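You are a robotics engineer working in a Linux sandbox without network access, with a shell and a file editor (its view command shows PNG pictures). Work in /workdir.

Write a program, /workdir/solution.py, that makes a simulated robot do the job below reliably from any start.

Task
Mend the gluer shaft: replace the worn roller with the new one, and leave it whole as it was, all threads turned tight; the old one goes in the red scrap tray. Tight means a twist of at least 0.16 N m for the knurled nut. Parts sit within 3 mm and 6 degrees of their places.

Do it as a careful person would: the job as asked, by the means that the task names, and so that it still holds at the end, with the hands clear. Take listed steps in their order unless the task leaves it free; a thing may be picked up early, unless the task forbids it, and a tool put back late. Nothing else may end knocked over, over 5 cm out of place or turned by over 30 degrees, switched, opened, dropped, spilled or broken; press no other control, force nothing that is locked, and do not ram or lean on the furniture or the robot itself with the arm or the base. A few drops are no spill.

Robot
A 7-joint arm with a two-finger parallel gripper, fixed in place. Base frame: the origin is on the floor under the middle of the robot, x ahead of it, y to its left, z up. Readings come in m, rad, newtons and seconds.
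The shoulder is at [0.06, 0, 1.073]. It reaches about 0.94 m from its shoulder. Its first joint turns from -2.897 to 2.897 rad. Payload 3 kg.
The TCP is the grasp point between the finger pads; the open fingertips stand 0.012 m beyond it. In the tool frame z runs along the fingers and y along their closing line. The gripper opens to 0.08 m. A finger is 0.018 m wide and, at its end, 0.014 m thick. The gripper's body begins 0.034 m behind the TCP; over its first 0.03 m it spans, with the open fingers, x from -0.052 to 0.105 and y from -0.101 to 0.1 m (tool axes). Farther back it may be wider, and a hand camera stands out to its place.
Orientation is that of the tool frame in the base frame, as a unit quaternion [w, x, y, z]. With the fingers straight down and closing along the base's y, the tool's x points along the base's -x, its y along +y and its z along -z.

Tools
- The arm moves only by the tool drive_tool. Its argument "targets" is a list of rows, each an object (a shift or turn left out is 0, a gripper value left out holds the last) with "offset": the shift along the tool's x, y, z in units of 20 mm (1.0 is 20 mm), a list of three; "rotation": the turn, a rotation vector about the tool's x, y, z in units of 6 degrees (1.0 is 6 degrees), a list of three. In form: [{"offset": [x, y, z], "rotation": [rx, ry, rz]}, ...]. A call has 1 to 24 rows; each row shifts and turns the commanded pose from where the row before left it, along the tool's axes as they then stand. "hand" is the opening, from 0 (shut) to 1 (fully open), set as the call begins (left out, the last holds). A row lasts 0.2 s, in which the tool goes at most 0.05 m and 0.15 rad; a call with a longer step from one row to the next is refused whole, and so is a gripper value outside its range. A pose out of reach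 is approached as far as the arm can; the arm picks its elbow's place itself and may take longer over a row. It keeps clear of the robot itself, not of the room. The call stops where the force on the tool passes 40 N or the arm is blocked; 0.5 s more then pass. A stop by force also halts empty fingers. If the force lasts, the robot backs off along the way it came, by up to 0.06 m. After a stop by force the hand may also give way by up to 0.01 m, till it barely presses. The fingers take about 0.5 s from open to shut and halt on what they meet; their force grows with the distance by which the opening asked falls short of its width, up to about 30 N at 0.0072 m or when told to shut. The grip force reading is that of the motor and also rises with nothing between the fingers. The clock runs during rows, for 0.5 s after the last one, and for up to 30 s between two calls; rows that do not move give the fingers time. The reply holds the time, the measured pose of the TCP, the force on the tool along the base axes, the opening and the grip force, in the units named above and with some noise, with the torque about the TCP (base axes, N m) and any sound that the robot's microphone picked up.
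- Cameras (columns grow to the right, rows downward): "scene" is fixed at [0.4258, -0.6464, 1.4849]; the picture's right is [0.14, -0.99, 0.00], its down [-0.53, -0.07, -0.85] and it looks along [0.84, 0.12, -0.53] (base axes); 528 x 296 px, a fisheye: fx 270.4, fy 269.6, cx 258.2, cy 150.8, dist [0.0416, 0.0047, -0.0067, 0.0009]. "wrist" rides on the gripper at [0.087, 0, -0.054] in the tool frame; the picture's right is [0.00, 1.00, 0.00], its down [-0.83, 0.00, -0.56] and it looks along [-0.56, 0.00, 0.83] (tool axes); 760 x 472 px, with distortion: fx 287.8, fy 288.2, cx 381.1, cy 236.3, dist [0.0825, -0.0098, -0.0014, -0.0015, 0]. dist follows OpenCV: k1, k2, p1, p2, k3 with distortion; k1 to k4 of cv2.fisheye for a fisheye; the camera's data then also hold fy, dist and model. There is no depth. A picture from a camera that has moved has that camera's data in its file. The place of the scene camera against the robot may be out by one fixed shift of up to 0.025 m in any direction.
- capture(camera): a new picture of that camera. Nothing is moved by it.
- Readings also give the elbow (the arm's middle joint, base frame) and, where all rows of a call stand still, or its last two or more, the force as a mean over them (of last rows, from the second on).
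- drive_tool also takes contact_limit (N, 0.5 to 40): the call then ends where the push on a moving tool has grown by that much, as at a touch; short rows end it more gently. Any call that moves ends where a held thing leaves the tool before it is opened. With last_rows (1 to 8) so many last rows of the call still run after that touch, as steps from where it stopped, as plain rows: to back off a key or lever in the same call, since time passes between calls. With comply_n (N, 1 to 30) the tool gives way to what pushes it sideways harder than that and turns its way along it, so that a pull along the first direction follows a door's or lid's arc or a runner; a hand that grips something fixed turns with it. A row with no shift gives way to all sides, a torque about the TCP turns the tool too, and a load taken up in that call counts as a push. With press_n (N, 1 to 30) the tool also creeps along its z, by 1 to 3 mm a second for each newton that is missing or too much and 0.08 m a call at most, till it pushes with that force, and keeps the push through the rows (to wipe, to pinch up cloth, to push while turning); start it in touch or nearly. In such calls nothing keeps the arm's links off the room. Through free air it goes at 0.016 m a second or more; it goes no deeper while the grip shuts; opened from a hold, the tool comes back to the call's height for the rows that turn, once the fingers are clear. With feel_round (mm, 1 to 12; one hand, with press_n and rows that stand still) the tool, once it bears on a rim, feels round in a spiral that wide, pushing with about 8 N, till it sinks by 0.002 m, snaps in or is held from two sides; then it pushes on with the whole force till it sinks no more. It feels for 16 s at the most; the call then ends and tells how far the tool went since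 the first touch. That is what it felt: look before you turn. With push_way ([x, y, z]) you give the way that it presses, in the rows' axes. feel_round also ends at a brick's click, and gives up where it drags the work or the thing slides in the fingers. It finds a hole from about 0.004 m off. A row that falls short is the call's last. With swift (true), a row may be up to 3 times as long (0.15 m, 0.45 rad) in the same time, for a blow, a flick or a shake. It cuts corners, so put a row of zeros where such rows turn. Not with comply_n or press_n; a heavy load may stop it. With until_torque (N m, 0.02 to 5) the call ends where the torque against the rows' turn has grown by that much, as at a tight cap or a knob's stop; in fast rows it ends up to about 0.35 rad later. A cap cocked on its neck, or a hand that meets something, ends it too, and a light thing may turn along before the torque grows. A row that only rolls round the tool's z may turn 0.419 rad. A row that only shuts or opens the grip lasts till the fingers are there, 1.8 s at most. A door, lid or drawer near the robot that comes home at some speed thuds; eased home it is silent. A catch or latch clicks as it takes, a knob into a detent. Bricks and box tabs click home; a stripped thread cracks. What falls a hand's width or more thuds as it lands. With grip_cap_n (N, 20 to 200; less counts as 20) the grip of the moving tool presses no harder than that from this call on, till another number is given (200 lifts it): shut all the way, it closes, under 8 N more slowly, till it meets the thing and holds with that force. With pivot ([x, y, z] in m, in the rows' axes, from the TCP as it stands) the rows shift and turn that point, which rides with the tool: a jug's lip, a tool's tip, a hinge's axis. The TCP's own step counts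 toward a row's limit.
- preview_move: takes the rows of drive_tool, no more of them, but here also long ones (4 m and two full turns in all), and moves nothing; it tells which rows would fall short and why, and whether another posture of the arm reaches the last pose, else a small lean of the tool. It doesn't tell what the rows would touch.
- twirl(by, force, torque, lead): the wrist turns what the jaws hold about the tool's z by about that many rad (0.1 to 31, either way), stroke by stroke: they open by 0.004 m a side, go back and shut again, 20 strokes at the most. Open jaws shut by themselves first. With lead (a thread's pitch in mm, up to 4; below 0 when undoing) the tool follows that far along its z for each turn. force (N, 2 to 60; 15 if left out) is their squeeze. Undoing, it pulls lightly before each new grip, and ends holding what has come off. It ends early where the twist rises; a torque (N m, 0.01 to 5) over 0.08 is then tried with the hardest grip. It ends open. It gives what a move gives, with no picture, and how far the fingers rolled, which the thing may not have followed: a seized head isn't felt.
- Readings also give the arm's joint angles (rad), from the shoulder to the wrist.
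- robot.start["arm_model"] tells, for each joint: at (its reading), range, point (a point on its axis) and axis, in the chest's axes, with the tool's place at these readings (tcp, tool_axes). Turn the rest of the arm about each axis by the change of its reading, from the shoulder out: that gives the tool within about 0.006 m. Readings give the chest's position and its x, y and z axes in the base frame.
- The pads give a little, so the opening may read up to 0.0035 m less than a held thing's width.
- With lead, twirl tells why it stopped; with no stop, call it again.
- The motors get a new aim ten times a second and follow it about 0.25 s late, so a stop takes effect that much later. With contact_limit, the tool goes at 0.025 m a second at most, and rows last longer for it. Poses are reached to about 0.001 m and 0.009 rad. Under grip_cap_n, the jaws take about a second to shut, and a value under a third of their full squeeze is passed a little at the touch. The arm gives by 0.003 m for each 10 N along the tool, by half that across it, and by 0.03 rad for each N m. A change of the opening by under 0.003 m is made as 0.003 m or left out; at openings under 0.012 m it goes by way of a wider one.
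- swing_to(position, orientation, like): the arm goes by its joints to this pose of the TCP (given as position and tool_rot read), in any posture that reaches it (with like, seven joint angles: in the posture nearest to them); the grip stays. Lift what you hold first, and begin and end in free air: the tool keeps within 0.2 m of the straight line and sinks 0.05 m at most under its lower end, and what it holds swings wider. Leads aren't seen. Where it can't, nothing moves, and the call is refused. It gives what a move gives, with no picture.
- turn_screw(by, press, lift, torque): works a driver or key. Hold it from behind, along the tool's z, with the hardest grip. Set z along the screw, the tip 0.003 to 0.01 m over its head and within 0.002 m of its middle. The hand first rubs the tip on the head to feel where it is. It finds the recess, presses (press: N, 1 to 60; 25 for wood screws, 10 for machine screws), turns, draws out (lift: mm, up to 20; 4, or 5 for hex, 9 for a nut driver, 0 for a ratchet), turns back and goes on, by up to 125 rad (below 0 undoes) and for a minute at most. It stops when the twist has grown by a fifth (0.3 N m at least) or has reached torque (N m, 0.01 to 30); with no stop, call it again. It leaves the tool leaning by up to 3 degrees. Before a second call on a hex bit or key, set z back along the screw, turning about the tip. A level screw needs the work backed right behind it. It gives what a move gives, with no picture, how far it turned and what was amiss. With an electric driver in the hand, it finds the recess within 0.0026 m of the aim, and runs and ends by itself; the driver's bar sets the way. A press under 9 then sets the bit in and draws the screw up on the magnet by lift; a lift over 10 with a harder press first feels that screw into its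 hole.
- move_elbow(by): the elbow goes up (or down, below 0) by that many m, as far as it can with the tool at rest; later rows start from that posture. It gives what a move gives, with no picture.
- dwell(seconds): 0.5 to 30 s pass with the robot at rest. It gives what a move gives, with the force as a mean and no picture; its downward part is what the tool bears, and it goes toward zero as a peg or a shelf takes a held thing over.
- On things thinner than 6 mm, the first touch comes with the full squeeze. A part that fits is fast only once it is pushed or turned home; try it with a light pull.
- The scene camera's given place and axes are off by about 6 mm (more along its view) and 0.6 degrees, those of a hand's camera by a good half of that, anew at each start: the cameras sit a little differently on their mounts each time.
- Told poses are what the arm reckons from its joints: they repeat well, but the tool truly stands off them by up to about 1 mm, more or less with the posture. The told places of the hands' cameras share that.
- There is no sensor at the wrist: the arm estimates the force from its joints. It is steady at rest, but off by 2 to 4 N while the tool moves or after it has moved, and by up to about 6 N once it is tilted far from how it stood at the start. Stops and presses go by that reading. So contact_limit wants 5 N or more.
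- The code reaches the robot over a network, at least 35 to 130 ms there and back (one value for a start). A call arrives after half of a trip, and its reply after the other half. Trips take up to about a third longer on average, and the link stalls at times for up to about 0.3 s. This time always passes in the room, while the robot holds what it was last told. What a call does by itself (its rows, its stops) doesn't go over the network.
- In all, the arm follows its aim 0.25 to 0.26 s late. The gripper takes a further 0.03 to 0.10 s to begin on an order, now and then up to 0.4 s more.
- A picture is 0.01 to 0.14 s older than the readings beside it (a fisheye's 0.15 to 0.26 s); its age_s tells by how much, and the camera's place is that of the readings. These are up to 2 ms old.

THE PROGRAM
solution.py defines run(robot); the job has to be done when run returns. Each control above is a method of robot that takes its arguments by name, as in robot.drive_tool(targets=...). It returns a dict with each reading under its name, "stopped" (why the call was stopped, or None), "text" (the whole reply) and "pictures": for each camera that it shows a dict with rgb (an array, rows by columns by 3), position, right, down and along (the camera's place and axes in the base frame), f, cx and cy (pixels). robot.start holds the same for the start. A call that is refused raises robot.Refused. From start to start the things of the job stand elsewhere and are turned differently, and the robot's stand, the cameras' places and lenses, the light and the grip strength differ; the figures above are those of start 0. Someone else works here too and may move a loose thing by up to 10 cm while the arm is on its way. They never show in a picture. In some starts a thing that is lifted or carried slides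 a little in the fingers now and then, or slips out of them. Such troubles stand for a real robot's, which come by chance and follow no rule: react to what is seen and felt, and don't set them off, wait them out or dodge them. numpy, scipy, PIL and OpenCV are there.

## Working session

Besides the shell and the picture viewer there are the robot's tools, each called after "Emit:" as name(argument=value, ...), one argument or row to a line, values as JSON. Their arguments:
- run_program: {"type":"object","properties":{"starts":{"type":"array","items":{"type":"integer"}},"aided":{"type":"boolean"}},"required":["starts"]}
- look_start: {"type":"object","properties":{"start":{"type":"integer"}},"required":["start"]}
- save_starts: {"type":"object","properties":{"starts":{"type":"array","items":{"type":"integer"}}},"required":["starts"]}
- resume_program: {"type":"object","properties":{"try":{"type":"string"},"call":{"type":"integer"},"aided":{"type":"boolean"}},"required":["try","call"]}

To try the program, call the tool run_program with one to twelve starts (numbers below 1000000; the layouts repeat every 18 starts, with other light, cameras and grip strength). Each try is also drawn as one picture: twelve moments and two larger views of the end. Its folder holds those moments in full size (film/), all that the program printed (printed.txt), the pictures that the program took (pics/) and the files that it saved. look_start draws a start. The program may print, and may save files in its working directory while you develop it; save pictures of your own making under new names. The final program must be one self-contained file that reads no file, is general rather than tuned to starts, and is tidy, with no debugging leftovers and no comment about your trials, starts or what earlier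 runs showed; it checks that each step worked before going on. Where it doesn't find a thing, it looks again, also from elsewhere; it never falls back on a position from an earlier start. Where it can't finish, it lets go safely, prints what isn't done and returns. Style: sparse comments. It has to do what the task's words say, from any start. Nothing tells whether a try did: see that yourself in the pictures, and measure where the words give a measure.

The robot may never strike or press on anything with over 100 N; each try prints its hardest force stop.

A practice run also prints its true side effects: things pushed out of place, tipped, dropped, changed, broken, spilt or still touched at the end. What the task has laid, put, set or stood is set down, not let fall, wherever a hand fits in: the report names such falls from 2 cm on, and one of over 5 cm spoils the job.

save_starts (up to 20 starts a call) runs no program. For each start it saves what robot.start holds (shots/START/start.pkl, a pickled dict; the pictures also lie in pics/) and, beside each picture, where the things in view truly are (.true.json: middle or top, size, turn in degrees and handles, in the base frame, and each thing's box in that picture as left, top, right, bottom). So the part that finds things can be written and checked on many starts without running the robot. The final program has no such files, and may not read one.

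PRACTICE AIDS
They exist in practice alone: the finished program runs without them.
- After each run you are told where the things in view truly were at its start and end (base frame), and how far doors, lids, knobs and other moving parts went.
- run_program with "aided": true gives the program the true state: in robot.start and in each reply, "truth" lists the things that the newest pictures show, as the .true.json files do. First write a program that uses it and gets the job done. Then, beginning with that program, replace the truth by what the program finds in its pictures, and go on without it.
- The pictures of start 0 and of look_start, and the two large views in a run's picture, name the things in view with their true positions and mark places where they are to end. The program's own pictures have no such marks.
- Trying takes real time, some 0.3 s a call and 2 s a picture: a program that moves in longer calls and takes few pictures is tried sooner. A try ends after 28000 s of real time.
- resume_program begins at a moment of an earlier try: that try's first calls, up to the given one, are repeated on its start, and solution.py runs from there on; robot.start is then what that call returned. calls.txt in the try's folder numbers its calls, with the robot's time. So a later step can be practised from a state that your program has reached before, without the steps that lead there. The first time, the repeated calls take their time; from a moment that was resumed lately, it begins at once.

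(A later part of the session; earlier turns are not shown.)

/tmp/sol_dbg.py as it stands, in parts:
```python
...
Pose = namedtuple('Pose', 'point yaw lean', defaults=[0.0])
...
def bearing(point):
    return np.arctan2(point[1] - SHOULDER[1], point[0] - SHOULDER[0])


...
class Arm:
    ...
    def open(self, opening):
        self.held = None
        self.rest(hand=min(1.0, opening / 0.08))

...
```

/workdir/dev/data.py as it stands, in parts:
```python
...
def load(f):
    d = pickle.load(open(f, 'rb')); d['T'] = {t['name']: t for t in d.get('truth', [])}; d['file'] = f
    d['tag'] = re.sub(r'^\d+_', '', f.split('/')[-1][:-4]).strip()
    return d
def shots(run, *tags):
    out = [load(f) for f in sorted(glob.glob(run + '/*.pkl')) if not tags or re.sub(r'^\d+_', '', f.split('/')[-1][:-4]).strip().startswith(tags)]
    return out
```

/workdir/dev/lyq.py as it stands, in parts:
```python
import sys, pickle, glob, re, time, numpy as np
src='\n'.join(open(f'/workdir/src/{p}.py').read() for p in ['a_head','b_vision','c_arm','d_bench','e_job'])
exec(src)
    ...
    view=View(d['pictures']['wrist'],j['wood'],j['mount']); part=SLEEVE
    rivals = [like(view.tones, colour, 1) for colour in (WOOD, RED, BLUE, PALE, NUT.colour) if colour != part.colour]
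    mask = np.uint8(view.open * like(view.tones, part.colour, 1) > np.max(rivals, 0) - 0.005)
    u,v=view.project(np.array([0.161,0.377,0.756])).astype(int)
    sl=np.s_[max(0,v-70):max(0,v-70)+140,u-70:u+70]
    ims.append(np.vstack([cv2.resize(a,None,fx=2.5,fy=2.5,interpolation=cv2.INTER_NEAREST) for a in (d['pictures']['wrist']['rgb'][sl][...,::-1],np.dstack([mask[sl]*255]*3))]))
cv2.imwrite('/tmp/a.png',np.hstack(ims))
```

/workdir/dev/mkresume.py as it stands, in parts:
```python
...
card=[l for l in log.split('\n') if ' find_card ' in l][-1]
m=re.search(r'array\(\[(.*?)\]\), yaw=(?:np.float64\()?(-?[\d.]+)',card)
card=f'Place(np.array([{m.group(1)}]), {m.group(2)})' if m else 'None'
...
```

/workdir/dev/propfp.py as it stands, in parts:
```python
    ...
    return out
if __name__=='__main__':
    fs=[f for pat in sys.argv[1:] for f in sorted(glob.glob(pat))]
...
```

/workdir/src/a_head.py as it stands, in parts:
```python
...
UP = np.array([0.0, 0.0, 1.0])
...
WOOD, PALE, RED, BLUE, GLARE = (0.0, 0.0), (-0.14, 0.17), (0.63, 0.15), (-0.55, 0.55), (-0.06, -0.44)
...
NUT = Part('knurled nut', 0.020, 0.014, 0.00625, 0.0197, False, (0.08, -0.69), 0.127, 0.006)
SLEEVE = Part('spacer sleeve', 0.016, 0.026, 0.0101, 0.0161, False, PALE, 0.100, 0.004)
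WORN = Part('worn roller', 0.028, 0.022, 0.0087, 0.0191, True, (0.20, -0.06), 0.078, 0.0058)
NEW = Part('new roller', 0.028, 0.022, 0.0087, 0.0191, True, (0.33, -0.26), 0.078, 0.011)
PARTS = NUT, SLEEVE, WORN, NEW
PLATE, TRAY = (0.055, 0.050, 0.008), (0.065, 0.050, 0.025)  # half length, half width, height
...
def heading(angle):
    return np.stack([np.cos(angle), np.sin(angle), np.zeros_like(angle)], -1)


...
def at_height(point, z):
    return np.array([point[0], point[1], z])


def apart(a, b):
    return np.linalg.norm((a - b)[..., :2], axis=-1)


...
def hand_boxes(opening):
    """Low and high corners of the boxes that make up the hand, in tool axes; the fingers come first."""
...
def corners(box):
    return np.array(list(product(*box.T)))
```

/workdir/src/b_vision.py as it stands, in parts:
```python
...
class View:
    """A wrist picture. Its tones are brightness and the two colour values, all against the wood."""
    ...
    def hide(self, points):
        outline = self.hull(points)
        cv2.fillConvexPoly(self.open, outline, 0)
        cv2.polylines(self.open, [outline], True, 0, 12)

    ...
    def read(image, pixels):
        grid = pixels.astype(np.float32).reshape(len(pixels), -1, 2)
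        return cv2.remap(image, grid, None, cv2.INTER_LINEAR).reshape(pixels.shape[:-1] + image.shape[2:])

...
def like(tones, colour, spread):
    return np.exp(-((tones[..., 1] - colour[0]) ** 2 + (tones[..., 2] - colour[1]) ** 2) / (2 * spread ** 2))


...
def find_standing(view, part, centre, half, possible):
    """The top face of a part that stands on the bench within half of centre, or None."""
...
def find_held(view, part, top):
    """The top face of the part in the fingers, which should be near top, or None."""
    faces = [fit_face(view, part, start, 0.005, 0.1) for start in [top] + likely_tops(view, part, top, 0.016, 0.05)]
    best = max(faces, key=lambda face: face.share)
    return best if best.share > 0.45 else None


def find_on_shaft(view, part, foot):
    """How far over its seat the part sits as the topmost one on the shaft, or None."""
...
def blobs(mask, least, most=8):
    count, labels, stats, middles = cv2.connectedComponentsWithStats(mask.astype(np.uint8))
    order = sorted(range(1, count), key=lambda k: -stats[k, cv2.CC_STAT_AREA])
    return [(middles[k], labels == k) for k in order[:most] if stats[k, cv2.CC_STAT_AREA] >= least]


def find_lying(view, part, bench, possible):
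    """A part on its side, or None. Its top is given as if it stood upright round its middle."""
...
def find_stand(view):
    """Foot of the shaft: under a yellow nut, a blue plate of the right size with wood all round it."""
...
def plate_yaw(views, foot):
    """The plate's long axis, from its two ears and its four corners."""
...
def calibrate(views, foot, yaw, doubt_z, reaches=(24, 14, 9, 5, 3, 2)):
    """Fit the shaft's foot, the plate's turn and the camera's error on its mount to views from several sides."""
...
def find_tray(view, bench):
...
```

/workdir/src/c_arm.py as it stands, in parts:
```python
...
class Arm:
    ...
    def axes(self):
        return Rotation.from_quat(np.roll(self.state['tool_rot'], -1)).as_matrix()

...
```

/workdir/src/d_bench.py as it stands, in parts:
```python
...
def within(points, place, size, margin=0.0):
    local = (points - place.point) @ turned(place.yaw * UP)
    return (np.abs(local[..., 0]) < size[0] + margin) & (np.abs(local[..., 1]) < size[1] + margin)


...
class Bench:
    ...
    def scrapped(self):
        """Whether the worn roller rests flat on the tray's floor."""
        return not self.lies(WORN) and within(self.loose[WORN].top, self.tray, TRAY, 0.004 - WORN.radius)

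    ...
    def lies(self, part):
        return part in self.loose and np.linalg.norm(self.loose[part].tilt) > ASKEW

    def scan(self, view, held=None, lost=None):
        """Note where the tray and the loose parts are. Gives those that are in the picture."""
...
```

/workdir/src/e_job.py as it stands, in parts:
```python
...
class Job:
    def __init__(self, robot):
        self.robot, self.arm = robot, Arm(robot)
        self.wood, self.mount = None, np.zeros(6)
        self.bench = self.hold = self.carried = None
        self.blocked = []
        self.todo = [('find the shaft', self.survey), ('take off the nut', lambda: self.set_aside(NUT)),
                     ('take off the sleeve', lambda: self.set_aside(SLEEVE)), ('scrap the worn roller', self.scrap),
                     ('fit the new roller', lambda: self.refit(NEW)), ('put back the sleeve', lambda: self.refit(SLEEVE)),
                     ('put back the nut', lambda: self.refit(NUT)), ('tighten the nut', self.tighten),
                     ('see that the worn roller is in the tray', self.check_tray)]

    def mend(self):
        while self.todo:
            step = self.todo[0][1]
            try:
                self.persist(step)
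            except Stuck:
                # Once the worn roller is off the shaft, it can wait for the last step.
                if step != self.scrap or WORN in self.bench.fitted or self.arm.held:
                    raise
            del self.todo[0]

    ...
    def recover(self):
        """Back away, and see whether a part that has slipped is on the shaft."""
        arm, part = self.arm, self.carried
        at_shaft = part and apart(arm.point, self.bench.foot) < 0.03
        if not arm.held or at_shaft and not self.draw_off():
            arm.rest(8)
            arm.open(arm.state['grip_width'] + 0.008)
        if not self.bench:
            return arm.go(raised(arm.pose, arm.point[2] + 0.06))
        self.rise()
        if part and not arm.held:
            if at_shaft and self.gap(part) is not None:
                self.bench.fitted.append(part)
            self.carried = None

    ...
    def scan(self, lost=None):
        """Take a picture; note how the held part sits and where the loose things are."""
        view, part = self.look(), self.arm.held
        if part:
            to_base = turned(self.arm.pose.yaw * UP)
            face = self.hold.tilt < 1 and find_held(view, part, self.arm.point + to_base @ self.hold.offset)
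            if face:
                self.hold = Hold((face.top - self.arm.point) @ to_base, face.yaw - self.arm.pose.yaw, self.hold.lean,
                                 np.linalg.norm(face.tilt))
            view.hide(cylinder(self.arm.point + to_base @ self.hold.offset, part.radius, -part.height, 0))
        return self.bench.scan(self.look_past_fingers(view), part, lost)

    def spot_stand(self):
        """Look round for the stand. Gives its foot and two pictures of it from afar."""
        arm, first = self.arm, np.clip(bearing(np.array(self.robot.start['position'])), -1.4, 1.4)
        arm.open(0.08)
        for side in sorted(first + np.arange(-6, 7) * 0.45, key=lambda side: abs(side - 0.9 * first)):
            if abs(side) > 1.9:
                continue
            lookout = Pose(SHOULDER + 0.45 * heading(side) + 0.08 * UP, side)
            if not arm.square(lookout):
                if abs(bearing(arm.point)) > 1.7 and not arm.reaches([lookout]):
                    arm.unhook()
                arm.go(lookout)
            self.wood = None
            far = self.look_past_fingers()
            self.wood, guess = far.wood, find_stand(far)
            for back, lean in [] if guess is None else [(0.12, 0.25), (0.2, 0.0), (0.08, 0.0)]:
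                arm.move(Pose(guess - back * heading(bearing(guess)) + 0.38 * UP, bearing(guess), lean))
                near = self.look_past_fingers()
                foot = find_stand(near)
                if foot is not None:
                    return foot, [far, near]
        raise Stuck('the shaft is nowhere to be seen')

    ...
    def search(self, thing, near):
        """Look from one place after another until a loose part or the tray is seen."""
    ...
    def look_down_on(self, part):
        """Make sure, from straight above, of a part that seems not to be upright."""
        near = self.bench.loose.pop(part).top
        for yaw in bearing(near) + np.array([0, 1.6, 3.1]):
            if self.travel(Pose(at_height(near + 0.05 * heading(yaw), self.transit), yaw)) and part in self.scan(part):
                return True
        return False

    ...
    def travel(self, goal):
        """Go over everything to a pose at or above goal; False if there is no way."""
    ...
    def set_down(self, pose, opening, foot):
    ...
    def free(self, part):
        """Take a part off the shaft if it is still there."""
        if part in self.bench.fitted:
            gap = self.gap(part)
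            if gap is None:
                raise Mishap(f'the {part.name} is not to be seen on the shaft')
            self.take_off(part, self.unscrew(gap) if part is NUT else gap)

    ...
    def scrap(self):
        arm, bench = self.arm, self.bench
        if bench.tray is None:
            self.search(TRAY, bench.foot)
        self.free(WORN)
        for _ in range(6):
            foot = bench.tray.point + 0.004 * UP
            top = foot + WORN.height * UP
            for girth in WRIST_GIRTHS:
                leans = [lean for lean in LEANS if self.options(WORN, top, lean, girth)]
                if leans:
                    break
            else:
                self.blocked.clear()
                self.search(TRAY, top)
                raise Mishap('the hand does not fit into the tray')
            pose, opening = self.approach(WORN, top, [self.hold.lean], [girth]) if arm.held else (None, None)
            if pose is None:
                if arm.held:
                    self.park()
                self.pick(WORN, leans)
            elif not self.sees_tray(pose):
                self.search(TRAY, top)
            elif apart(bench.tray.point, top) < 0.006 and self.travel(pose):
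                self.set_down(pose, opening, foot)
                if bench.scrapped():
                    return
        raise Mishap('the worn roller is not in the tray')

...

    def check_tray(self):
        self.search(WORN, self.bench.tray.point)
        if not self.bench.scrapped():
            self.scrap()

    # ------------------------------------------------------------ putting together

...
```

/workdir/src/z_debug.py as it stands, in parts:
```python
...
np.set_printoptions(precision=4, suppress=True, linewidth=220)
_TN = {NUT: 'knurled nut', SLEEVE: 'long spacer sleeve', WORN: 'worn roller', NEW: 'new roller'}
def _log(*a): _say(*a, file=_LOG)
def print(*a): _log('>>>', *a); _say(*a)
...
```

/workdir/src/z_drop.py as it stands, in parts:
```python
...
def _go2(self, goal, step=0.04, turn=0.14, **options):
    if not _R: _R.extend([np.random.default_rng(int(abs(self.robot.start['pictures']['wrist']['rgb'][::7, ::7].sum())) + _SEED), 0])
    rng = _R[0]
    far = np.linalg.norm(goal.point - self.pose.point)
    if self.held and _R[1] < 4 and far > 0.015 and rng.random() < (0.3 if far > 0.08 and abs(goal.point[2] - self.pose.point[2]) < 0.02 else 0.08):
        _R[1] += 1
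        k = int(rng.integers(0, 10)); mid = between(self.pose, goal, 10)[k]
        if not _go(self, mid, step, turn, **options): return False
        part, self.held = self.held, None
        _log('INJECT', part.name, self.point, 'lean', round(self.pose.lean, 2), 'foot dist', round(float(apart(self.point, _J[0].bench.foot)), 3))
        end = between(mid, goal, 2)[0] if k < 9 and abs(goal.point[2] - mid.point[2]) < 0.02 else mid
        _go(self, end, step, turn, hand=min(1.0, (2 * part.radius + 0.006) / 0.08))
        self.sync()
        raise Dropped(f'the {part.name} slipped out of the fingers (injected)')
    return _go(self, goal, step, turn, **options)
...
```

View /tmp/a.png

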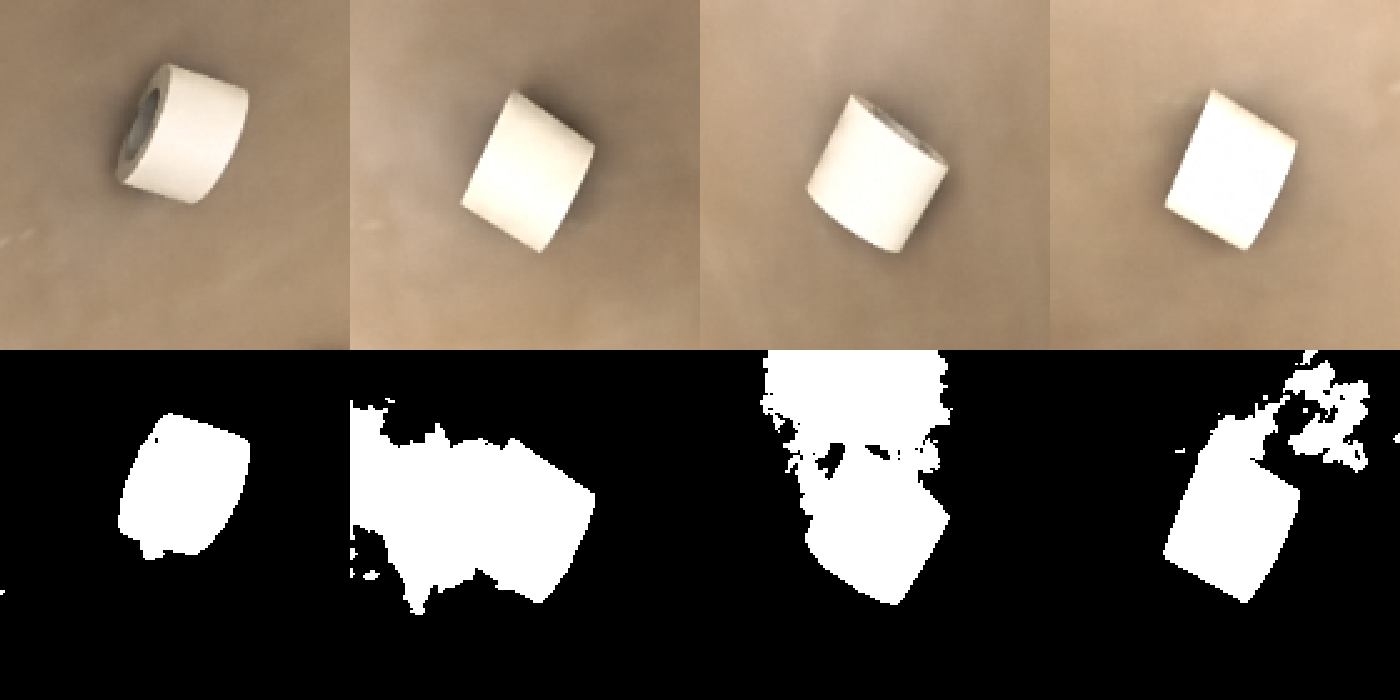

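```bash
cd /workdir; python - <<'E'
def sub(p, a, b, n=1):
    s=open(p).read(); assert s.count(a)==n, (p, a, s.count(a)); open(p,'w').write(s.replace(a,b))
A,B,C,D,E=[f'src/{n}.py' for n in ('a_head','b_vision','c_arm','d_bench','e_job')]
sub(B,'''    rivals = [like(view.tones, colour, 1) for colour in (WOOD, RED, BLUE, PALE, NUT.colour) if colour != part.colour]
    mask = np.uint8(view.open * like(view.tones, part.colour, 1) > np.max(rivals, 0) - 0.005)
    mask = cv2.morphologyEx(cv2.morphologyEx(mask, cv2.MORPH_OPEN, np.ones((3, 3))), cv2.MORPH_CLOSE, np.ones((5, 5)))
    best = None
    for _, blob in blobs(mask, 120, 30):
''','''    def patches(mask):
        mask = cv2.morphologyEx(np.uint8(mask), cv2.MORPH_OPEN, np.ones((3, 3)))
        return blobs(cv2.morphologyEx(mask, cv2.MORPH_CLOSE, np.ones((5, 5))), 120, 30)

    rivals = [like(view.tones, colour, 1) for colour in (WOOD, RED, BLUE, PALE, NUT.colour) if colour != part.colour]
    coloured = view.open * like(view.tones, part.colour, 1) > np.max(rivals, 0) - 0.005
    best = None
    # A sheen on the wood is as pale as the sleeve, but not as bright.
    for _, blob in patches(coloured) + patches(coloured & (view.tones[..., 0] > 0.3)):
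''')
sub(E,'''        for yaw in bearing(near) + np.array([0, 1.6, 3.1]):
            if self.travel(Pose(at_height(near + 0.05 * heading(yaw), self.transit), yaw)) and part in self.scan(part):
''','''        for yaw, ahead in zip(bearing(near) + np.array([0, 1.6, 3.1]), (0.05, 0.03, 0.0)):
            if self.travel(Pose(at_height(near + ahead * heading(yaw), self.transit), yaw)) and part in self.scan(part):
''')
sub(E,'"""Make sure, from straight above, of a part','"""Make sure, from above, of a part')
E
cat > dev/lyq2.py <<'E'
import sys, pickle, glob, re, time, numpy as np
src='\n'.join(open(f'/workdir/src/{p}.py').read() for p in ['a_head','b_vision','c_arm','d_bench','e_job'])
exec(src)
for k in range(16,24):
    d=pickle.load(open(glob.glob(f'runs/053_start163/{k:02d}_*.pkl')[0],'rb')); j=d['job']
    view=View(d['pictures']['wrist'],j['wood'],j['mount'])
    f=find_lying(view,SLEEVE,0.74,lambda p:True)
    print(k,f and (f.top.round(4),np.degrees(np.arctan2(f.tilt[1],f.tilt[0])).round(),round(f.share,2)))
E
python dev/lyq2.py; for s in 164 167; do grep -n "INJECT worn\|find_standing worn\|does not fit" runs/053_start$s/log.txt | cut -c1-170 | sed -n '1,12p'; grep find_tray runs/053_start$s/log.txt | tail -1; done; grep -n "nut does not" -B8 runs/053_start164/log.txt | sed 's/q=\[[^]]*\]//' | cut -c1-200 | head -50
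```

```text
16 (array([0.1605, 0.3782, 0.769 ]), np.float64(-132.0), 0.9)
17 (array([0.1617, 0.3773, 0.769 ]), np.float64(-136.0), 0.93)
18 (array([0.1607, 0.3775, 0.769 ]), np.float64(-136.0), 0.9)
19 (array([0.1614, 0.3775, 0.769 ]), np.float64(-136.0), 0.98)
20 (array([0.1595, 0.3779, 0.769 ]), np.float64(-132.0), 0.95)
21 (array([0.1615, 0.377 , 0.769 ]), np.float64(-136.0), 0.91)
22 (array([0.1607, 0.3772, 0.769 ]), np.float64(-136.0), 0.9)
23 (array([0.1613, 0.3771, 0.769 ]), np.float64(-136.0), 0.98)
203:INJECT worn roller [0.6724 0.052  0.8394] lean 0.73 foot dist 0.003
227:INJECT worn roller [ 0.746  -0.1112  0.9292] lean 0.73 foot dist 0.176
236:      find_standing worn roller [ 0.7529 -0.113   0.7616] share 0.84 err [ 2.9 -0.  -4.4] yaw 0.2 truetilt 0 (0.1s)
237:      find_standing worn roller [ 0.7507 -0.1128  0.7656] share 0.87 err [ 0.7  0.2 -0.4] yaw 3.1 truetilt 0 (0.1s)
240:>>> Trying again: the hand does not fit round the worn roller.
247:      find_standing worn roller [ 0.7541 -0.1139  0.7616] share 0.80 err [ 4.1 -0.9 -4.4] yaw 2.0 truetilt 0 (0.1s)
248:      find_standing worn roller [ 0.751  -0.1135  0.7656] share 0.82 err [ 1.  -0.5 -0.4] yaw 4.4 truetilt 0 (0.1s)
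251:>>> Trying again: the hand does not fit round the worn roller.
259:      find_standing worn roller [ 0.7547 -0.1141  0.7616] share 0.82 err [ 4.7 -1.1 -4.4] yaw -0.7 truetilt 0 (0.1s)
260:      find_standing worn roller [ 0.7509 -0.1136  0.7656] share 0.82 err [ 0.9 -0.6 -0.4] yaw -1.1 truetilt 0 (0.1s)
263:>>> Trying again: the hand does not fit round the worn roller.
272:      find_standing worn roller [ 0.7567 -0.1147  0.7616] share 0.81 err [ 6.7 -1.7 -4.4] yaw -2.2 truetilt 0 (0.1s)
      find_tray [ 0.7597 -0.1309  0.7396] 89.5 true [0.76, -0.131, 0.752] (0.0s)
167:INJECT worn roller [0.2347 0.5744 0.9305] lean 0.73 foot dist 0.173
178:      find_standing worn roller [0.2601 0.6135 0.7619] share 0.80 err [ 2.1  2.5 -4.1] yaw 5.1 truetilt 0 (0.2s)
179:      find_standing worn roller [0.2591 0.611  0.7659] share 0.75 err [ 1.1  0.  -0.1] yaw 5.8 truetilt 0 (0.1s)
182:>>> Trying again: the hand does not fit round the worn roller.
191:      find_standing worn roller [0.2606 0.6146 0.7619] share 0.76 err [ 2.6  3.6 -4.1] yaw 3.3 truetilt 0 (0.2s)
192:      find_standing worn roller [0.2591 0.6112 0.7659] share 0.82 err [ 1.1  0.2 -0.1] yaw -11.2 truetilt 0 (0.1s)
195:>>> Trying again: the hand does not fit round the worn roller.
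204:      find_standing worn roller [0.2613 0.6154 0.7619] share 0.77 err [ 3.3  4.4 -4.1] yaw -2.1 truetilt 0 (0.2s)
205:      find_standing worn roller [0.2597 0.6111 0.7659] share 0.72 err [ 1.7  0.1 -0.1] yaw -2.8 truetilt 0 (0.1s)
208:>>> Trying again: the hand does not fit round the worn roller.
217:      find_standing worn roller [0.2616 0.6164 0.7619] share 0.78 err [ 3.6  5.4 -4.1] yaw 3.2 truetilt 0 (0.2s)
218:      find_standing worn roller [0.2599 0.6121 0.7659] share 0.77 err [ 1.9  1.1 -0.1] yaw 2.8 truetilt 0 (0.1s)
      find_tray [0.2479 0.6319 0.7399] 68.5 true [0.247, 0.632, 0.752] (0.0s)
98-#78 SHOT 11 set_aside.free.unscrew.gap.look
99-      find_on_shaft knurled nut gap 10.92 true [0.675, 0.05, 0.884] 29.0 (0.0s)
100-#79 134.0 set_aside.free.take_off.lift_off.grip.feel._go2 n=2 {'contact_limit': 8} p=[0.6748, 0.0502, 0.8908] F=[0.5, 2.1, -0.4] Tz=-0.23 w=0.0515 g=0.0   
101-#80 135.5 set_aside.free.take_off.lift_off.grip.shut_on.rest n=1 {'hand': 0.0, 'grip_cap_n': 25} p=[0.6747, 0.0497, 0.8906] F=[-1.9, 0.0, 0.6] Tz=-0.17 w=0.0398 g=26.1   
102-#81 136.3 set_aside.free.take_off.lift_off.grip.shut_on.rest n=1 {'hand': 0.0, 'grip_cap_n': 200} p=[0.6747, 0.0497, 0.8907] F=[-2.1, -0.1, 0.5] Tz=-0.16 w=0.0398 g=26.3   
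103-#82 137.8 set_aside.free.take_off.lift_off.draw_off.feel._go2 n=6 {'contact_limit': 10} p=[0.6753, 0.0497, 0.8908] F=[1.7, -1.4, -0.8] Tz=0.03 w=0.0398 g=26.2  STOP stopped in row 5: the force on 
104-#83 138.7 set_aside.free.take_off.lift_off.feel._go2 n=1 {'contact_limit': 12} p=[0.6753, 0.0497, 0.8908] F=[3.5, -2.3, -0.6] Tz=-0.09 w=0.0398 g=26.1   
105-#84 139.7 set_aside.free.take_off.lift_off.open.rest n=1 {'hand': 0.65} p=[0.6745, 0.0505, 0.8906] F=[1.1, 0.4, -0.7] Tz=-0.15 w=0.0515 g=0.0   
106:>>> Trying again: the knurled nut does not come off the shaft.
--
122-#98 SHOT 14 set_aside.free.unscrew.gap.look
123-      find_on_shaft knurled nut gap 11.23 true [0.675, 0.05, 0.884] 30.0 (0.0s)
124-#99 161.1 set_aside.free.take_off.lift_off.grip.feel._go2 n=2 {'contact_limit': 8} p=[0.6752, 0.0503, 0.8913] F=[1.3, 0.7, -1.4] Tz=-0.04 w=0.0515 g=0.1   
125-#100 162.6 set_aside.free.take_off.lift_off.grip.shut_on.rest n=1 {'hand': 0.0, 'grip_cap_n': 25} p=[0.6754, 0.0497, 0.8916] F=[2.9, -1.2, 0.4] Tz=-0.01 w=0.0394 g=25.8   
126-#101 163.4 set_aside.free.take_off.lift_off.grip.shut_on.rest n=1 {'hand': 0.0, 'grip_cap_n': 200} p=[0.6754, 0.0497, 0.8916] F=[2.9, -1.1, 0.2] Tz=0.0 w=0.0394 g=25.9   
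127-#102 164.8 set_aside.free.take_off.lift_off.draw_off.feel._go2 n=5 {'contact_limit': 10} p=[0.6752, 0.0499, 0.8917] F=[0.2, 0.7, -1.5] Tz=0.0 w=0.0394 g=26.6  STOP stopped in row 4: the force on t
128-#103 165.6 set_aside.free.take_off.lift_off.feel._go2 n=1 {'contact_limit': 12} p=[0.675, 0.0499, 0.8918] F=[2.8, 0.4, -0.5] Tz=-0.11 w=0.0394 g=25.8   
129-#104 166.6 set_aside.free.take_off.lift_off.open.rest n=1 {'hand': 0.65} p=[0.6748, 0.0513, 0.8906] F=[0.1, 0.4, -1.5] Tz=-0.18 w=0.0515 g=0.1   
130:>>> Trying again: the knurled nut does not come off the shaft.
```

```bash
cd /workdir; for s in 166 168 170; do echo == $s; grep "find_tray" runs/053_start$s/log.txt | head -1 | cut -c1-100; grep -n "INJECT worn\|find_standing worn\|find_lying worn\|find_propped worn\|set_down.open\|scrap.*shut_on.*200" runs/053_start$s/log.txt | sed 's/q=\[[^]]*\]//' | cut -c1-160 | awk '/INJECT/{c=0} /find_/{c++; if(c>2) next} /shut_on|set_down/{c=1} {print}' | sed -n '/INJECT/,$p' | head -24; done
```

```text
== 166
      find_tray [0.1566 0.551  0.7396] 65.3 true [0.155, 0.551, 0.752] (0.0s)
145:INJECT worn roller [0.1592 0.5498 0.9295] lean 0.73 foot dist 0.161
155:      find_standing worn roller [0.1557 0.5518 0.7616] share 0.83 err [ 1.7  0.8 -4.4] yaw -1.3 truetilt 0 (0.1s)
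156:      find_standing worn roller [0.1553 0.5498 0.7656] share 0.87 err [ 1.3 -1.2 -0.4] yaw -4.1 truetilt 0 (0.1s)
176:#132 218.3 scrap.pick.grip.shut_on.rest n=1 {'hand': 0.0, 'grip_cap_n': 200} p=[0.1556, 0.55, 0.7606] F=[-0.2, 0.7, -0.7] Tz=-0.09 w=0.0557 g=36.5   
186:INJECT worn roller [0.1561 0.5498 0.8612] lean 0.0 foot dist 0.158
197:      find_standing worn roller [0.1562 0.5507 0.7616] share 0.89 err [ 1.2  1.7 -4.4] yaw -0.7 truetilt 0 (0.1s)
198:      find_standing worn roller [0.1558 0.5487 0.7656] share 0.84 err [ 0.8 -0.3 -0.4] yaw 3.6 truetilt 0 (0.1s)
218:#155 249.8 scrap.pick.grip.shut_on.rest n=1 {'hand': 0.0, 'grip_cap_n': 200} p=[0.1548, 0.5492, 0.7606] F=[-0.2, 1.9, 0.0] Tz=-0.17 w=0.0554 g=37.1   
230:#164 262.8 scrap.set_down.open.rest n=1 {'hand': 0.95} p=[0.1584, 0.5519, 0.7606] F=[-0.8, 0.6, 1.4] Tz=-0.12 w=0.0764 g=0.0   
236:      find_standing worn roller [0.158  0.5519 0.7616] share 0.90 err [-0.  -0.1 -4.4] yaw -0.7 truetilt 0 (0.1s)
== 168
      find_tray [0.6648 0.4808 0.7404] -45.1 true [0.664, 0.481, 0.752] (0.0s)
144:INJECT worn roller [0.5488 0.5199 0.9303] lean 0.73 foot dist 0.076
154:      find_standing worn roller [0.5686 0.5127 0.7624] share 0.84 err [ 2.6  0.7 -1.6] yaw -1.7 truetilt 5 (0.1s)
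160:      find_standing worn roller [0.5671 0.5124 0.7624] share 0.77 err [ 1.1  0.4 -1.6] yaw 0.5 truetilt 5 (0.1s)
167:#132 229.1 scrap.pick.grip.shut_on.rest n=1 {'hand': 0.0, 'grip_cap_n': 200} p=[0.5694, 0.512, 0.7573] F=[-1.1, -1.1, 0.8] Tz=0.03 w=0.0561 g=34.7   
176:INJECT worn roller [0.6715 0.4747 0.761 ] lean 0.0 foot dist 0.207
186:      find_standing worn roller [0.6757 0.4772 0.7624] share 0.87 err [ 2.7  1.2 -3.6] yaw -0.6 truetilt 0 (0.1s)
187:      find_standing worn roller [0.674  0.4759 0.7664] share 0.90 err [ 1.  -0.1  0.4] yaw -0.5 truetilt 0 (0.1s)
203:#157 268.5 scrap.pick.grip.shut_on.rest n=1 {'hand': 0.0, 'grip_cap_n': 200} p=[0.6743, 0.4755, 0.7605] F=[-2.0, -1.9, 1.1] Tz=0.17 w=0.0556 g=34.7   
211:#165 279.9 scrap.set_down.open.rest n=1 {'hand': 0.95} p=[0.6746, 0.4768, 0.7604] F=[-1.5, 0.0, 1.6] Tz=0.06 w=0.0756 g=0.0   
215:      find_standing worn roller [0.6762 0.4771 0.7624] share 0.87 err [ 2.2  0.1 -3.6] yaw 0.4 truetilt 0 (0.1s)
== 170
      find_tray [0.667  0.4788 0.74  ] -45.5 true [0.665, 0.481, 0.752] (0.0s)
137:INJECT worn roller [0.5929 0.4458 0.9302] lean 0.73 foot dist 0.154
147:      find_standing worn roller [0.5873 0.4416 0.762 ] share 0.91 err [ 1.3 -0.4 -0. ] yaw 0.0 truetilt 0 (0.1s)
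154:      find_standing worn roller [0.5864 0.4419 0.762 ] share 0.95 err [ 0.4 -0.1 -0. ] yaw -0.9 truetilt 0 (0.1s)
161:#127 222.2 scrap.pick.grip.shut_on.rest n=1 {'hand': 0.0, 'grip_cap_n': 200} p=[0.5868, 0.4414, 0.7572] F=[-0.1, -0.8, -1.4] Tz=0.01 w=0.0552 g=25.3   
163:INJECT worn roller [0.5864 0.4411 0.8264] lean 0.0 foot dist 0.153
173:      find_standing worn roller [0.5882 0.4426 0.762 ] share 0.90 err [ 0.2 -0.4 -0. ] yaw -0.9 truetilt 0 (0.1s)
180:      find_standing worn roller [0.5876 0.4428 0.762 ] share 0.94 err [-0.4 -0.2 -0. ] yaw -0.9 truetilt 0 (0.1s)
187:#145 247.1 scrap.pick.grip.shut_on.rest n=1 {'hand': 0.0, 'grip_cap_n': 200} p=[0.5886, 0.4429, 0.7574] F=[2.5, -0.6, 3.1] Tz=-0.05 w=0.0552 g=25.8   
190:INJECT worn roller [0.6038 0.4501 0.9303] lean 0.0 foot dist 0.16
199:      find_standing worn roller [0.5896 0.4354 0.762 ] share 0.92 err [ -12.4  -13.6 -173. ] yaw 26.8 truetilt 0 (0.1s)
205:      find_standing worn roller [0.5896 0.4355 0.762 ] share 0.95 err [ -12.4  -13.5 -173. ] yaw 25.6 truetilt 0 (0.1s)
212:#164 273.8 scrap.pick.grip.shut_on.rest n=1 {'hand': 0.0, 'grip_cap_n': 200} p=[0.5892, 0.4357, 0.7565] F=[-1.0, 0.7, 0.0] Tz=-0.04 w=0.056 g=26.0   
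221:#173 286.6 scrap.set_down.open.rest n=1 {'hand': 0.95} p=[0.667, 0.4809, 0.7594] F=[-1.0, -1.7, 2.3] Tz=-0.03 w=0.076 g=0.1   
225:      find_standing worn roller [0.668  0.4822 0.762 ] share 0.90 err [ 1.   0.2 -4. ] yaw -0.7 truetilt 180 (0.1s)
```

```bash
cd /workdir; for f in runs/0[2-5]*_start*/log.txt; do grep -B1 -h ">>> Trying again: the .* slipped out of the fingers\.$" $f | grep -v "^--" | paste - - | sed "s|^|$(echo $f | cut -d/ -f2) |" | sed -E 's/F=\[[^>]*>>> Trying again://; s/#[0-9]+ [0-9.]+ //; s/slipped out of the fingers//'; done | cut -c1-170
```

```text
021_start39 set_aside.park._ap.approach.travel n=5  p=[0.6507, 0.1272, 0.9296]  the knurled nut .
021_start39 set_aside.free.take_off.lift_off n=6 {'comply_n': 4} p=[0.7247, -0.0002, 0.8854]  the spacer sleeve .
021_start39 scrap.search.travel n=21  p=[0.6235, -0.0802, 0.9895]  the worn roller .
021_start42 set_aside.free.take_off.lift_off n=6 {'comply_n': 4} p=[0.4778, 0.5474, 0.899]  the spacer sleeve .
021_start44 set_aside.park._ap.approach.travel n=5  p=[0.3119, 0.6222, 0.9308]  the knurled nut .
021_start44 scrap.search.travel n=11  p=[0.3909, 0.3384, 0.9899]  the worn roller .
021_start44 refit.thread_on.over_shaft.travel n=4  p=[0.4585, 0.4368, 0.9301]  the new roller .
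021_start44 refit.fetch.pick.rise n=6  p=[0.3113, 0.4764, 0.8463]  the spacer sleeve .
021_start51 set_aside.park._ap.approach.travel n=5  p=[0.312, 0.4756, 0.9297]  the spacer sleeve .
021_start51 scrap.search.travel n=12  p=[0.6482, 0.466, 0.9911]  the worn roller .
023_start51 refit.fetch.pick.rise n=6  p=[0.3025, 0.5868, 0.8878]  the knurled nut .
023_start57 refit.fetch.pick.rise n=6  p=[0.6355, 0.1535, 0.918]  the knurled nut .
038_start108 refit.fetch.pick.rise n=6  p=[0.5702, 0.4699, 0.8743]  the spacer sleeve .
038_start112 set_aside.free.take_off.lift_off n=1  p=[0.0007, 0.5749, 0.9298]  the knurled nut .
038_start112 refit.fetch.pick.rise n=6  p=[-0.164, 0.5019, 0.8514]  the knurled nut .
038_start114 set_aside.park._ap.approach.travel n=5  p=[0.3314, 0.442, 0.9309]  the spacer sleeve .
040_start120 scrap.pick.rise n=6  p=[0.599, 0.1813, 0.8665]  the worn roller .
040_start120 scrap.park.set_down n=4  p=[0.5995, 0.1802, 0.83]  the worn roller .
040_start120 scrap.pick.rise n=6  p=[0.5999, 0.1819, 0.8662]  the worn roller .
040_start120 scrap.pick.rise n=6  p=[0.6001, 0.1813, 0.9029]  the worn roller .
040_start120 scrap.pick.rise n=6  p=[0.5993, 0.181, 0.8526]  the worn roller .
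040_start120 scrap.pick.rise n=6  p=[0.599, 0.1811, 0.8603]  the worn roller .
040_start120 scrap.pick.rise n=6  p=[0.5988, 0.1808, 0.8594]  the worn roller .
040_start120 scrap.park.set_down n=4  p=[0.6006, 0.1813, 0.7904]  the worn roller .
040_start120 check_tray.scrap.park._ap.approach.travel n=5  p=[0.5107, 0.3324, 0.9298]  the worn roller .
040_start120 check_tray.scrap.pick.rise n=6  p=[0.5084, 0.3358, 0.8602]  the worn roller .
040_start120 check_tray.scrap.pick.rise n=6  p=[0.5094, 0.3366, 0.8892]  the worn roller .
040_start120 check_tray.scrap.pick.rise n=6  p=[0.5115, 0.3331, 0.8604]  the worn roller .
040_start120 check_tray.scrap.pick.rise n=6  p=[0.5096, 0.337, 0.8666]  the worn roller .
040_start120 check_tray.scrap.pick.rise n=6  p=[0.5084, 0.3384, 0.9291]  the worn roller .
040_start120 check_tray.scrap.pick.rise n=6  p=[0.5088, 0.3371, 0.9035]  the worn roller .
040_start124 set_aside.free.take_off.lift_off n=1  p=[0.1936, 0.6898, 0.9292]  the spacer sleeve .
040_start128 scrap.pick.rise n=6  p=[0.692, 0.2292, 0.8598]  the worn roller .
040_start128 scrap.pick.rise n=6  p=[0.6931, 0.2285, 0.8606]  the worn roller .
043_start130 set_aside.park._ap.approach.travel n=5  p=[-0.1508, 0.5066, 0.9306]  the knurled nut .
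043_start130 refit.fetch.pick.rise n=6  p=[-0.1073, 0.5252, 0.8511]  the knurled nut .
043_start137 set_aside.free.take_off.lift_off n=1  p=[0.4777, 0.4782, 0.9291]  the knurled nut .
045_start2005 set_aside.park.set_down n=4  p=[0.4071, 0.5457, 0.7859]  the knurled nut .
046_start2007 refit.fetch.park.set_down.feel n=18 {'contact_limit': 7} p=[0.5287, 0.4063, 0.7703]  the knurled nut .
047_start147 set_aside.park._ap.approach.travel._go2 n=5  p=[0.6406, 0.1425, 0.9296]  the knurled nut .
047_start147 set_aside.park._ap.approach.travel._go2 n=5  p=[0.5484, 0.0362, 0.93]  the spacer sleeve .
047_start149 refit.fetch.pick.rise._go2 n=6  p=[0.3015, 0.7644, 0.8609]  the new roller .
048_start150 scrap.pick.tip_over.park._ap.approach.travel n=18  p=[0.4184, 0.3773, 0.9297]  the worn roller .
050_start160 scrap.free.take_off.lift_off.draw_off.feel._go2 n=24 {'contact_limit': 28} p=[0.1914, 0.6875, 0.8681]  the worn roller .
052_start160 scrap.pick.rise n=6  p=[-0.047, 0.6975, 0.8535]  the worn roller .
053_start165 set_aside.park._ap.approach.travel._go2 n=5  p=[0.6731, 0.089, 0.9301]  the knurled nut .
053_start167 refit.fetch.pick.rise._go2 n=6  p=[0.0849, 0.5242, 0.8822]  the spacer sleeve .
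053_start167 refit.fetch.pick.rise._go2 n=6  p=[0.0625, 0.5432, 0.9304]  the spacer sleeve .
```

```bash
cd /workdir; python - <<'E'
def sub(p, a, b, n=1):
    s=open(p).read(); assert s.count(a)==n, (p, a, s.count(a)); open(p,'w').write(s.replace(a,b))
E='src/e_job.py'
sub(E,'''        self.free(WORN)
        for _ in range(6):
''','''        self.free(WORN)
        if not arm.held:
            self.search(WORN, bench.loose[WORN].top if WORN in bench.loose else arm.point)
        for _ in range(7):
            if not arm.held and bench.scrapped():
                return
''')
sub(E,'''                self.set_down(pose, opening, foot)
                if bench.scrapped():
                    return
        raise''','''                self.set_down(pose, opening, foot)
        raise''')
sub(E,'''    def check_tray(self):
        self.search(WORN, self.bench.tray.point)
        if not self.bench.scrapped():
            self.scrap()

''','')
sub(E,'''                     ('see that the worn roller is in the tray', self.check_tray)]''','''                     ('see that the worn roller is in the tray', self.scrap)]''')
sub(E,"if step != self.scrap or WORN in self.bench.fitted or self.arm.held:","if step != self.scrap or len(self.todo) == 1 or WORN in self.bench.fitted or self.arm.held:")
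sub('src/d_bench.py',"        return not self.lies(WORN) and within(self.loose[WORN].top, self.tray, TRAY, 0.004 - WORN.radius)","        face = self.loose.get(WORN)\n        return face is not None and not self.lies(WORN) and within(face.top, self.tray, TRAY, 0.004 - WORN.radius)")
E
grep -n "def scrap(self)" -A36 src/e_job.py
cat > dev/gain.py <<'E'
import sys, pickle, glob, re, time, numpy as np
from multiprocessing import Pool
src='\n'.join(open(f'/workdir/src/{p}.py').read() for p in ['a_head','b_vision','c_arm','d_bench','e_job'])
exec(src)
TN = {NUT: 'knurled nut', SLEEVE: 'long spacer sleeve', WORN: 'worn roller', NEW: 'new roller'}
def one(a):
    run,target=a
    log=open(run+'/log.txt').read().split('\n'); shots={}; k=None
    for l in log:
        m=re.search(r'SHOT (\d+) (\S+)',l)
        if m: k=int(m.group(1)); shots[k]=[m.group(2)]
        elif k and l.startswith('      find_'): shots[k].append(l.strip())
    D={k:pickle.load(open(glob.glob(f'{run}/{k:02d}_*.pkl')[0],'rb')) for k in shots}
    j=D[8]['job']; g=target/np.exp(j['wood'][0]); wood=None; bad=[]; n=0; views=[]
    for k,(where,*finds) in shots.items():
        p=dict(D[k]['pictures']['wrist']); p['rgb']=np.clip(p['rgb']*g,0,255).astype(np.uint8)
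        v=View(p,wood,j['mount'] if k>6 else np.zeros(6)); wood=v.wood
        for box in hand_boxes(D[k]['last']['grip_width'])[:6]:
            if 'gap' not in where and not any('find_held' in f for f in finds):
                v.hide(np.array(D[k]['last']['position'])+corners(box)@Rotation.from_quat(np.roll(D[k]['last']['tool_rot'],-1)).as_matrix().T)
        if 3<=k<=6: views.append(v)
        if k==6:
            r=calibrate(views,j['foot']+[.003,.003,0],plate_yaw(views,j['foot']),0.0002); n+=1
            if r[3]<0.55 or apart(r[0],j['foot'])>0.0006: bad.append(('calib',round(r[3],2),apart(r[0],j['foot'])))
        done=set()
        for f in finds[::-1]:
            part=next((q for q in PARTS if q.name in f),None)
            if (f[:12],part) in done: continue
            done.add((f[:12],part))
            m=re.search(r'\[(.*?)\]',f); pt=m and np.array(m.group(1).replace(',',' ').split(),float)
            if f.startswith('find_stand [') :
                r=find_stand(v); n+=1
                if r is None or np.linalg.norm(r-pt)>0.03: bad.append((k,'stand',r))
            elif f.startswith('find_on_shaft') and 'gap None' not in f:
                r=find_on_shaft(v,part,j['foot']); n+=1; ref=float(f.split('gap ')[1].split()[0])
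                if r is None or abs(r*1000-ref)>0.8: bad.append((k,'shaft',part.name,ref,r))
            elif f.startswith('find_held') and 'NONE' not in f:
                r=find_held(v,part,pt+0.001); n+=1
                if r is None or apart(r.top,pt)>0.001 or np.linalg.norm(r.tilt)>0.045: bad.append((k,'held',part.name,r and (apart(r.top,pt).round(4),np.linalg.norm(r.tilt).round(3))))
            elif f.startswith('find_standing') and apart(pt,np.array(D[k]['last']['position']))<0.02:
                r=find_standing(v,part,pt-part.height*UP,0.05,lambda q:True); n+=1
                if r is None or apart(r.top,pt)>0.002: bad.append((k,'standing',part.name,r and apart(r.top,pt)))
            elif f.startswith('find_tray') and 'sees_tray' in where:
                r=find_tray(v,j['foot'][2]); n+=1
                if r is None or apart(r.point,pt)>0.003: bad.append((k,'tray'))
    return run,target,round(float(g),2),n,bad
if __name__=='__main__':
    jobs=[(r,t) for r in sys.argv[2:] for t in map(int,sys.argv[1].split(','))]
    with Pool(2) as P:
        for r in P.imap(one,jobs): print(*r,flush=True)
E
OMP_NUM_THREADS=1 timeout 550 python dev/gain.py 90,205 runs/053_start{156,162,164,166,167,170} runs/050_start{153,158,159,161} 2>&1 | cut -c1-420
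```

```text
447:    def scrap(self):
448-        arm, bench = self.arm, self.bench
449-        if bench.tray is None:
450-            self.search(TRAY, bench.foot)
451-        self.free(WORN)
452-        if not arm.held:
453-            self.search(WORN, bench.loose[WORN].top if WORN in bench.loose else arm.point)
454-        for _ in range(7):
455-            if not arm.held and bench.scrapped():
456-                return
457-            foot = bench.tray.point + 0.004 * UP
458-            top = foot + WORN.height * UP
459-            for girth in WRIST_GIRTHS:
460-                leans = [lean for lean in LEANS if self.options(WORN, top, lean, girth)]
461-                if leans:
462-                    break
463-            else:
464-                self.blocked.clear()
465-                self.search(TRAY, top)
466-                raise Mishap('the hand does not fit into the tray')
467-            pose, opening = self.approach(WORN, top, [self.hold.lean], [girth]) if arm.held else (None, None)
468-            if pose is None:
469-                if arm.held:
470-                    self.park()
471-                self.pick(WORN, leans)
472-            elif not self.sees_tray(pose):
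473-                self.search(TRAY, top)
474-            elif apart(bench.tray.point, top) < 0.006 and self.travel(pose):
475-                self.set_down(pose, opening, foot)
476-        raise Mishap('the worn roller is not in the tray')
477-
478-    def sees_tray(self, pose):
479-        """Look at the tray from over it. A leaning hand backs off for that, since its load hides what is under it."""
480-        self.travel(pose._replace(point=pose.point + 0.17 * max(pose.lean, 0) * heading(pose.yaw)))
481-        return TRAY in self.scan()
482-
483-    # ------------------------------------------------------------ putting together
runs/053_start156 90 0.51 37 []
runs/053_start156 205 1.16 37 [(2, 'stand', array([0.70027692, 0.33989977, 0.7235    ]))]
runs/053_start162 90 0.81 38 []
runs/053_start162 205 1.84 38 []
runs/053_start164 90 0.73 44 []
runs/053_start164 205 1.66 44 []
runs/053_start166 90 0.51 44 []
runs/053_start166 205 1.17 44 []
runs/053_start167 90 0.85 38 []
runs/053_start167 205 1.94 38 []
runs/053_start170 90 0.72 42 []
runs/053_start170 205 1.63 42 []
runs/050_start153 90 0.74 41 [(1, 'stand', array([0.65950604, 0.28814543, 0.6922    ]))]
runs/050_start153 205 1.69 41 [(1, 'stand', array([0.65283127, 0.28088604, 0.7002    ])), (35, 'held', 'spacer sleeve', None), (45, 'shaft', 'knurled nut', 0.8, None)]
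runs/050_start158 90 0.56 36 []
runs/050_start158 205 1.29 36 []
runs/050_start159 90 0.66 37 []
runs/050_start159 205 1.5 37 []
runs/050_start161 90 0.59 40 [(49, 'held', 'spacer sleeve', None)]
runs/050_start161 205 1.35 40 [(49, 'held', 'spacer sleeve', None)]
```

```bash
cd /workdir; awk 'length>120{print FILENAME":"FNR": "$0}' src/[a-e]_*.py
```

```text
src/b_vision.py:97:         seen = [view.edges(points, outward, contrast, reach) for view, points, outward, contrast in model(start + x * doubt)]
src/b_vision.py:101:                                    for (view, points, _, _), (found, pixels, normal) in zip(model(start + x * doubt), seen)])
src/b_vision.py:118:     return centre + half[side % 2] * outward + np.tile(np.linspace(-0.8, 0.8, 20), 4)[:, None] * half[1 - side % 2] * along, outward
src/d_bench.py:32:         things += [circle(self.foot + side * heading(self.stand.yaw) + 0.006 * UP, 0.011, 8) for side in (-0.066, 0.066)]
src/d_bench.py:41:             edge = self.card.point + np.outer(np.arange(-CARD_HALF, CARD_HALF, 0.015), heading(self.card.yaw + TURN / 4))
src/d_bench.py:48:         return within(points, Place(self.card.point + 0.3 * heading(self.card.yaw), self.card.yaw), (0.3, CARD_HALF), margin)
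src/e_job.py:21:                      ('fit the new roller', lambda: self.refit(NEW)), ('put back the sleeve', lambda: self.refit(SLEEVE)),
src/e_job.py:163:         for area, turn in [(near, turn) for turn in (0, 1.6, 3.1)] + [(area, turn) for turn in (0, 1.6) for area in areas]:
src/e_job.py:202:             routes.append([raised(pose._replace(point=at_radius(pose.point, 0.45, 0.6)), z) for pose in (start, over)] + [over])
```

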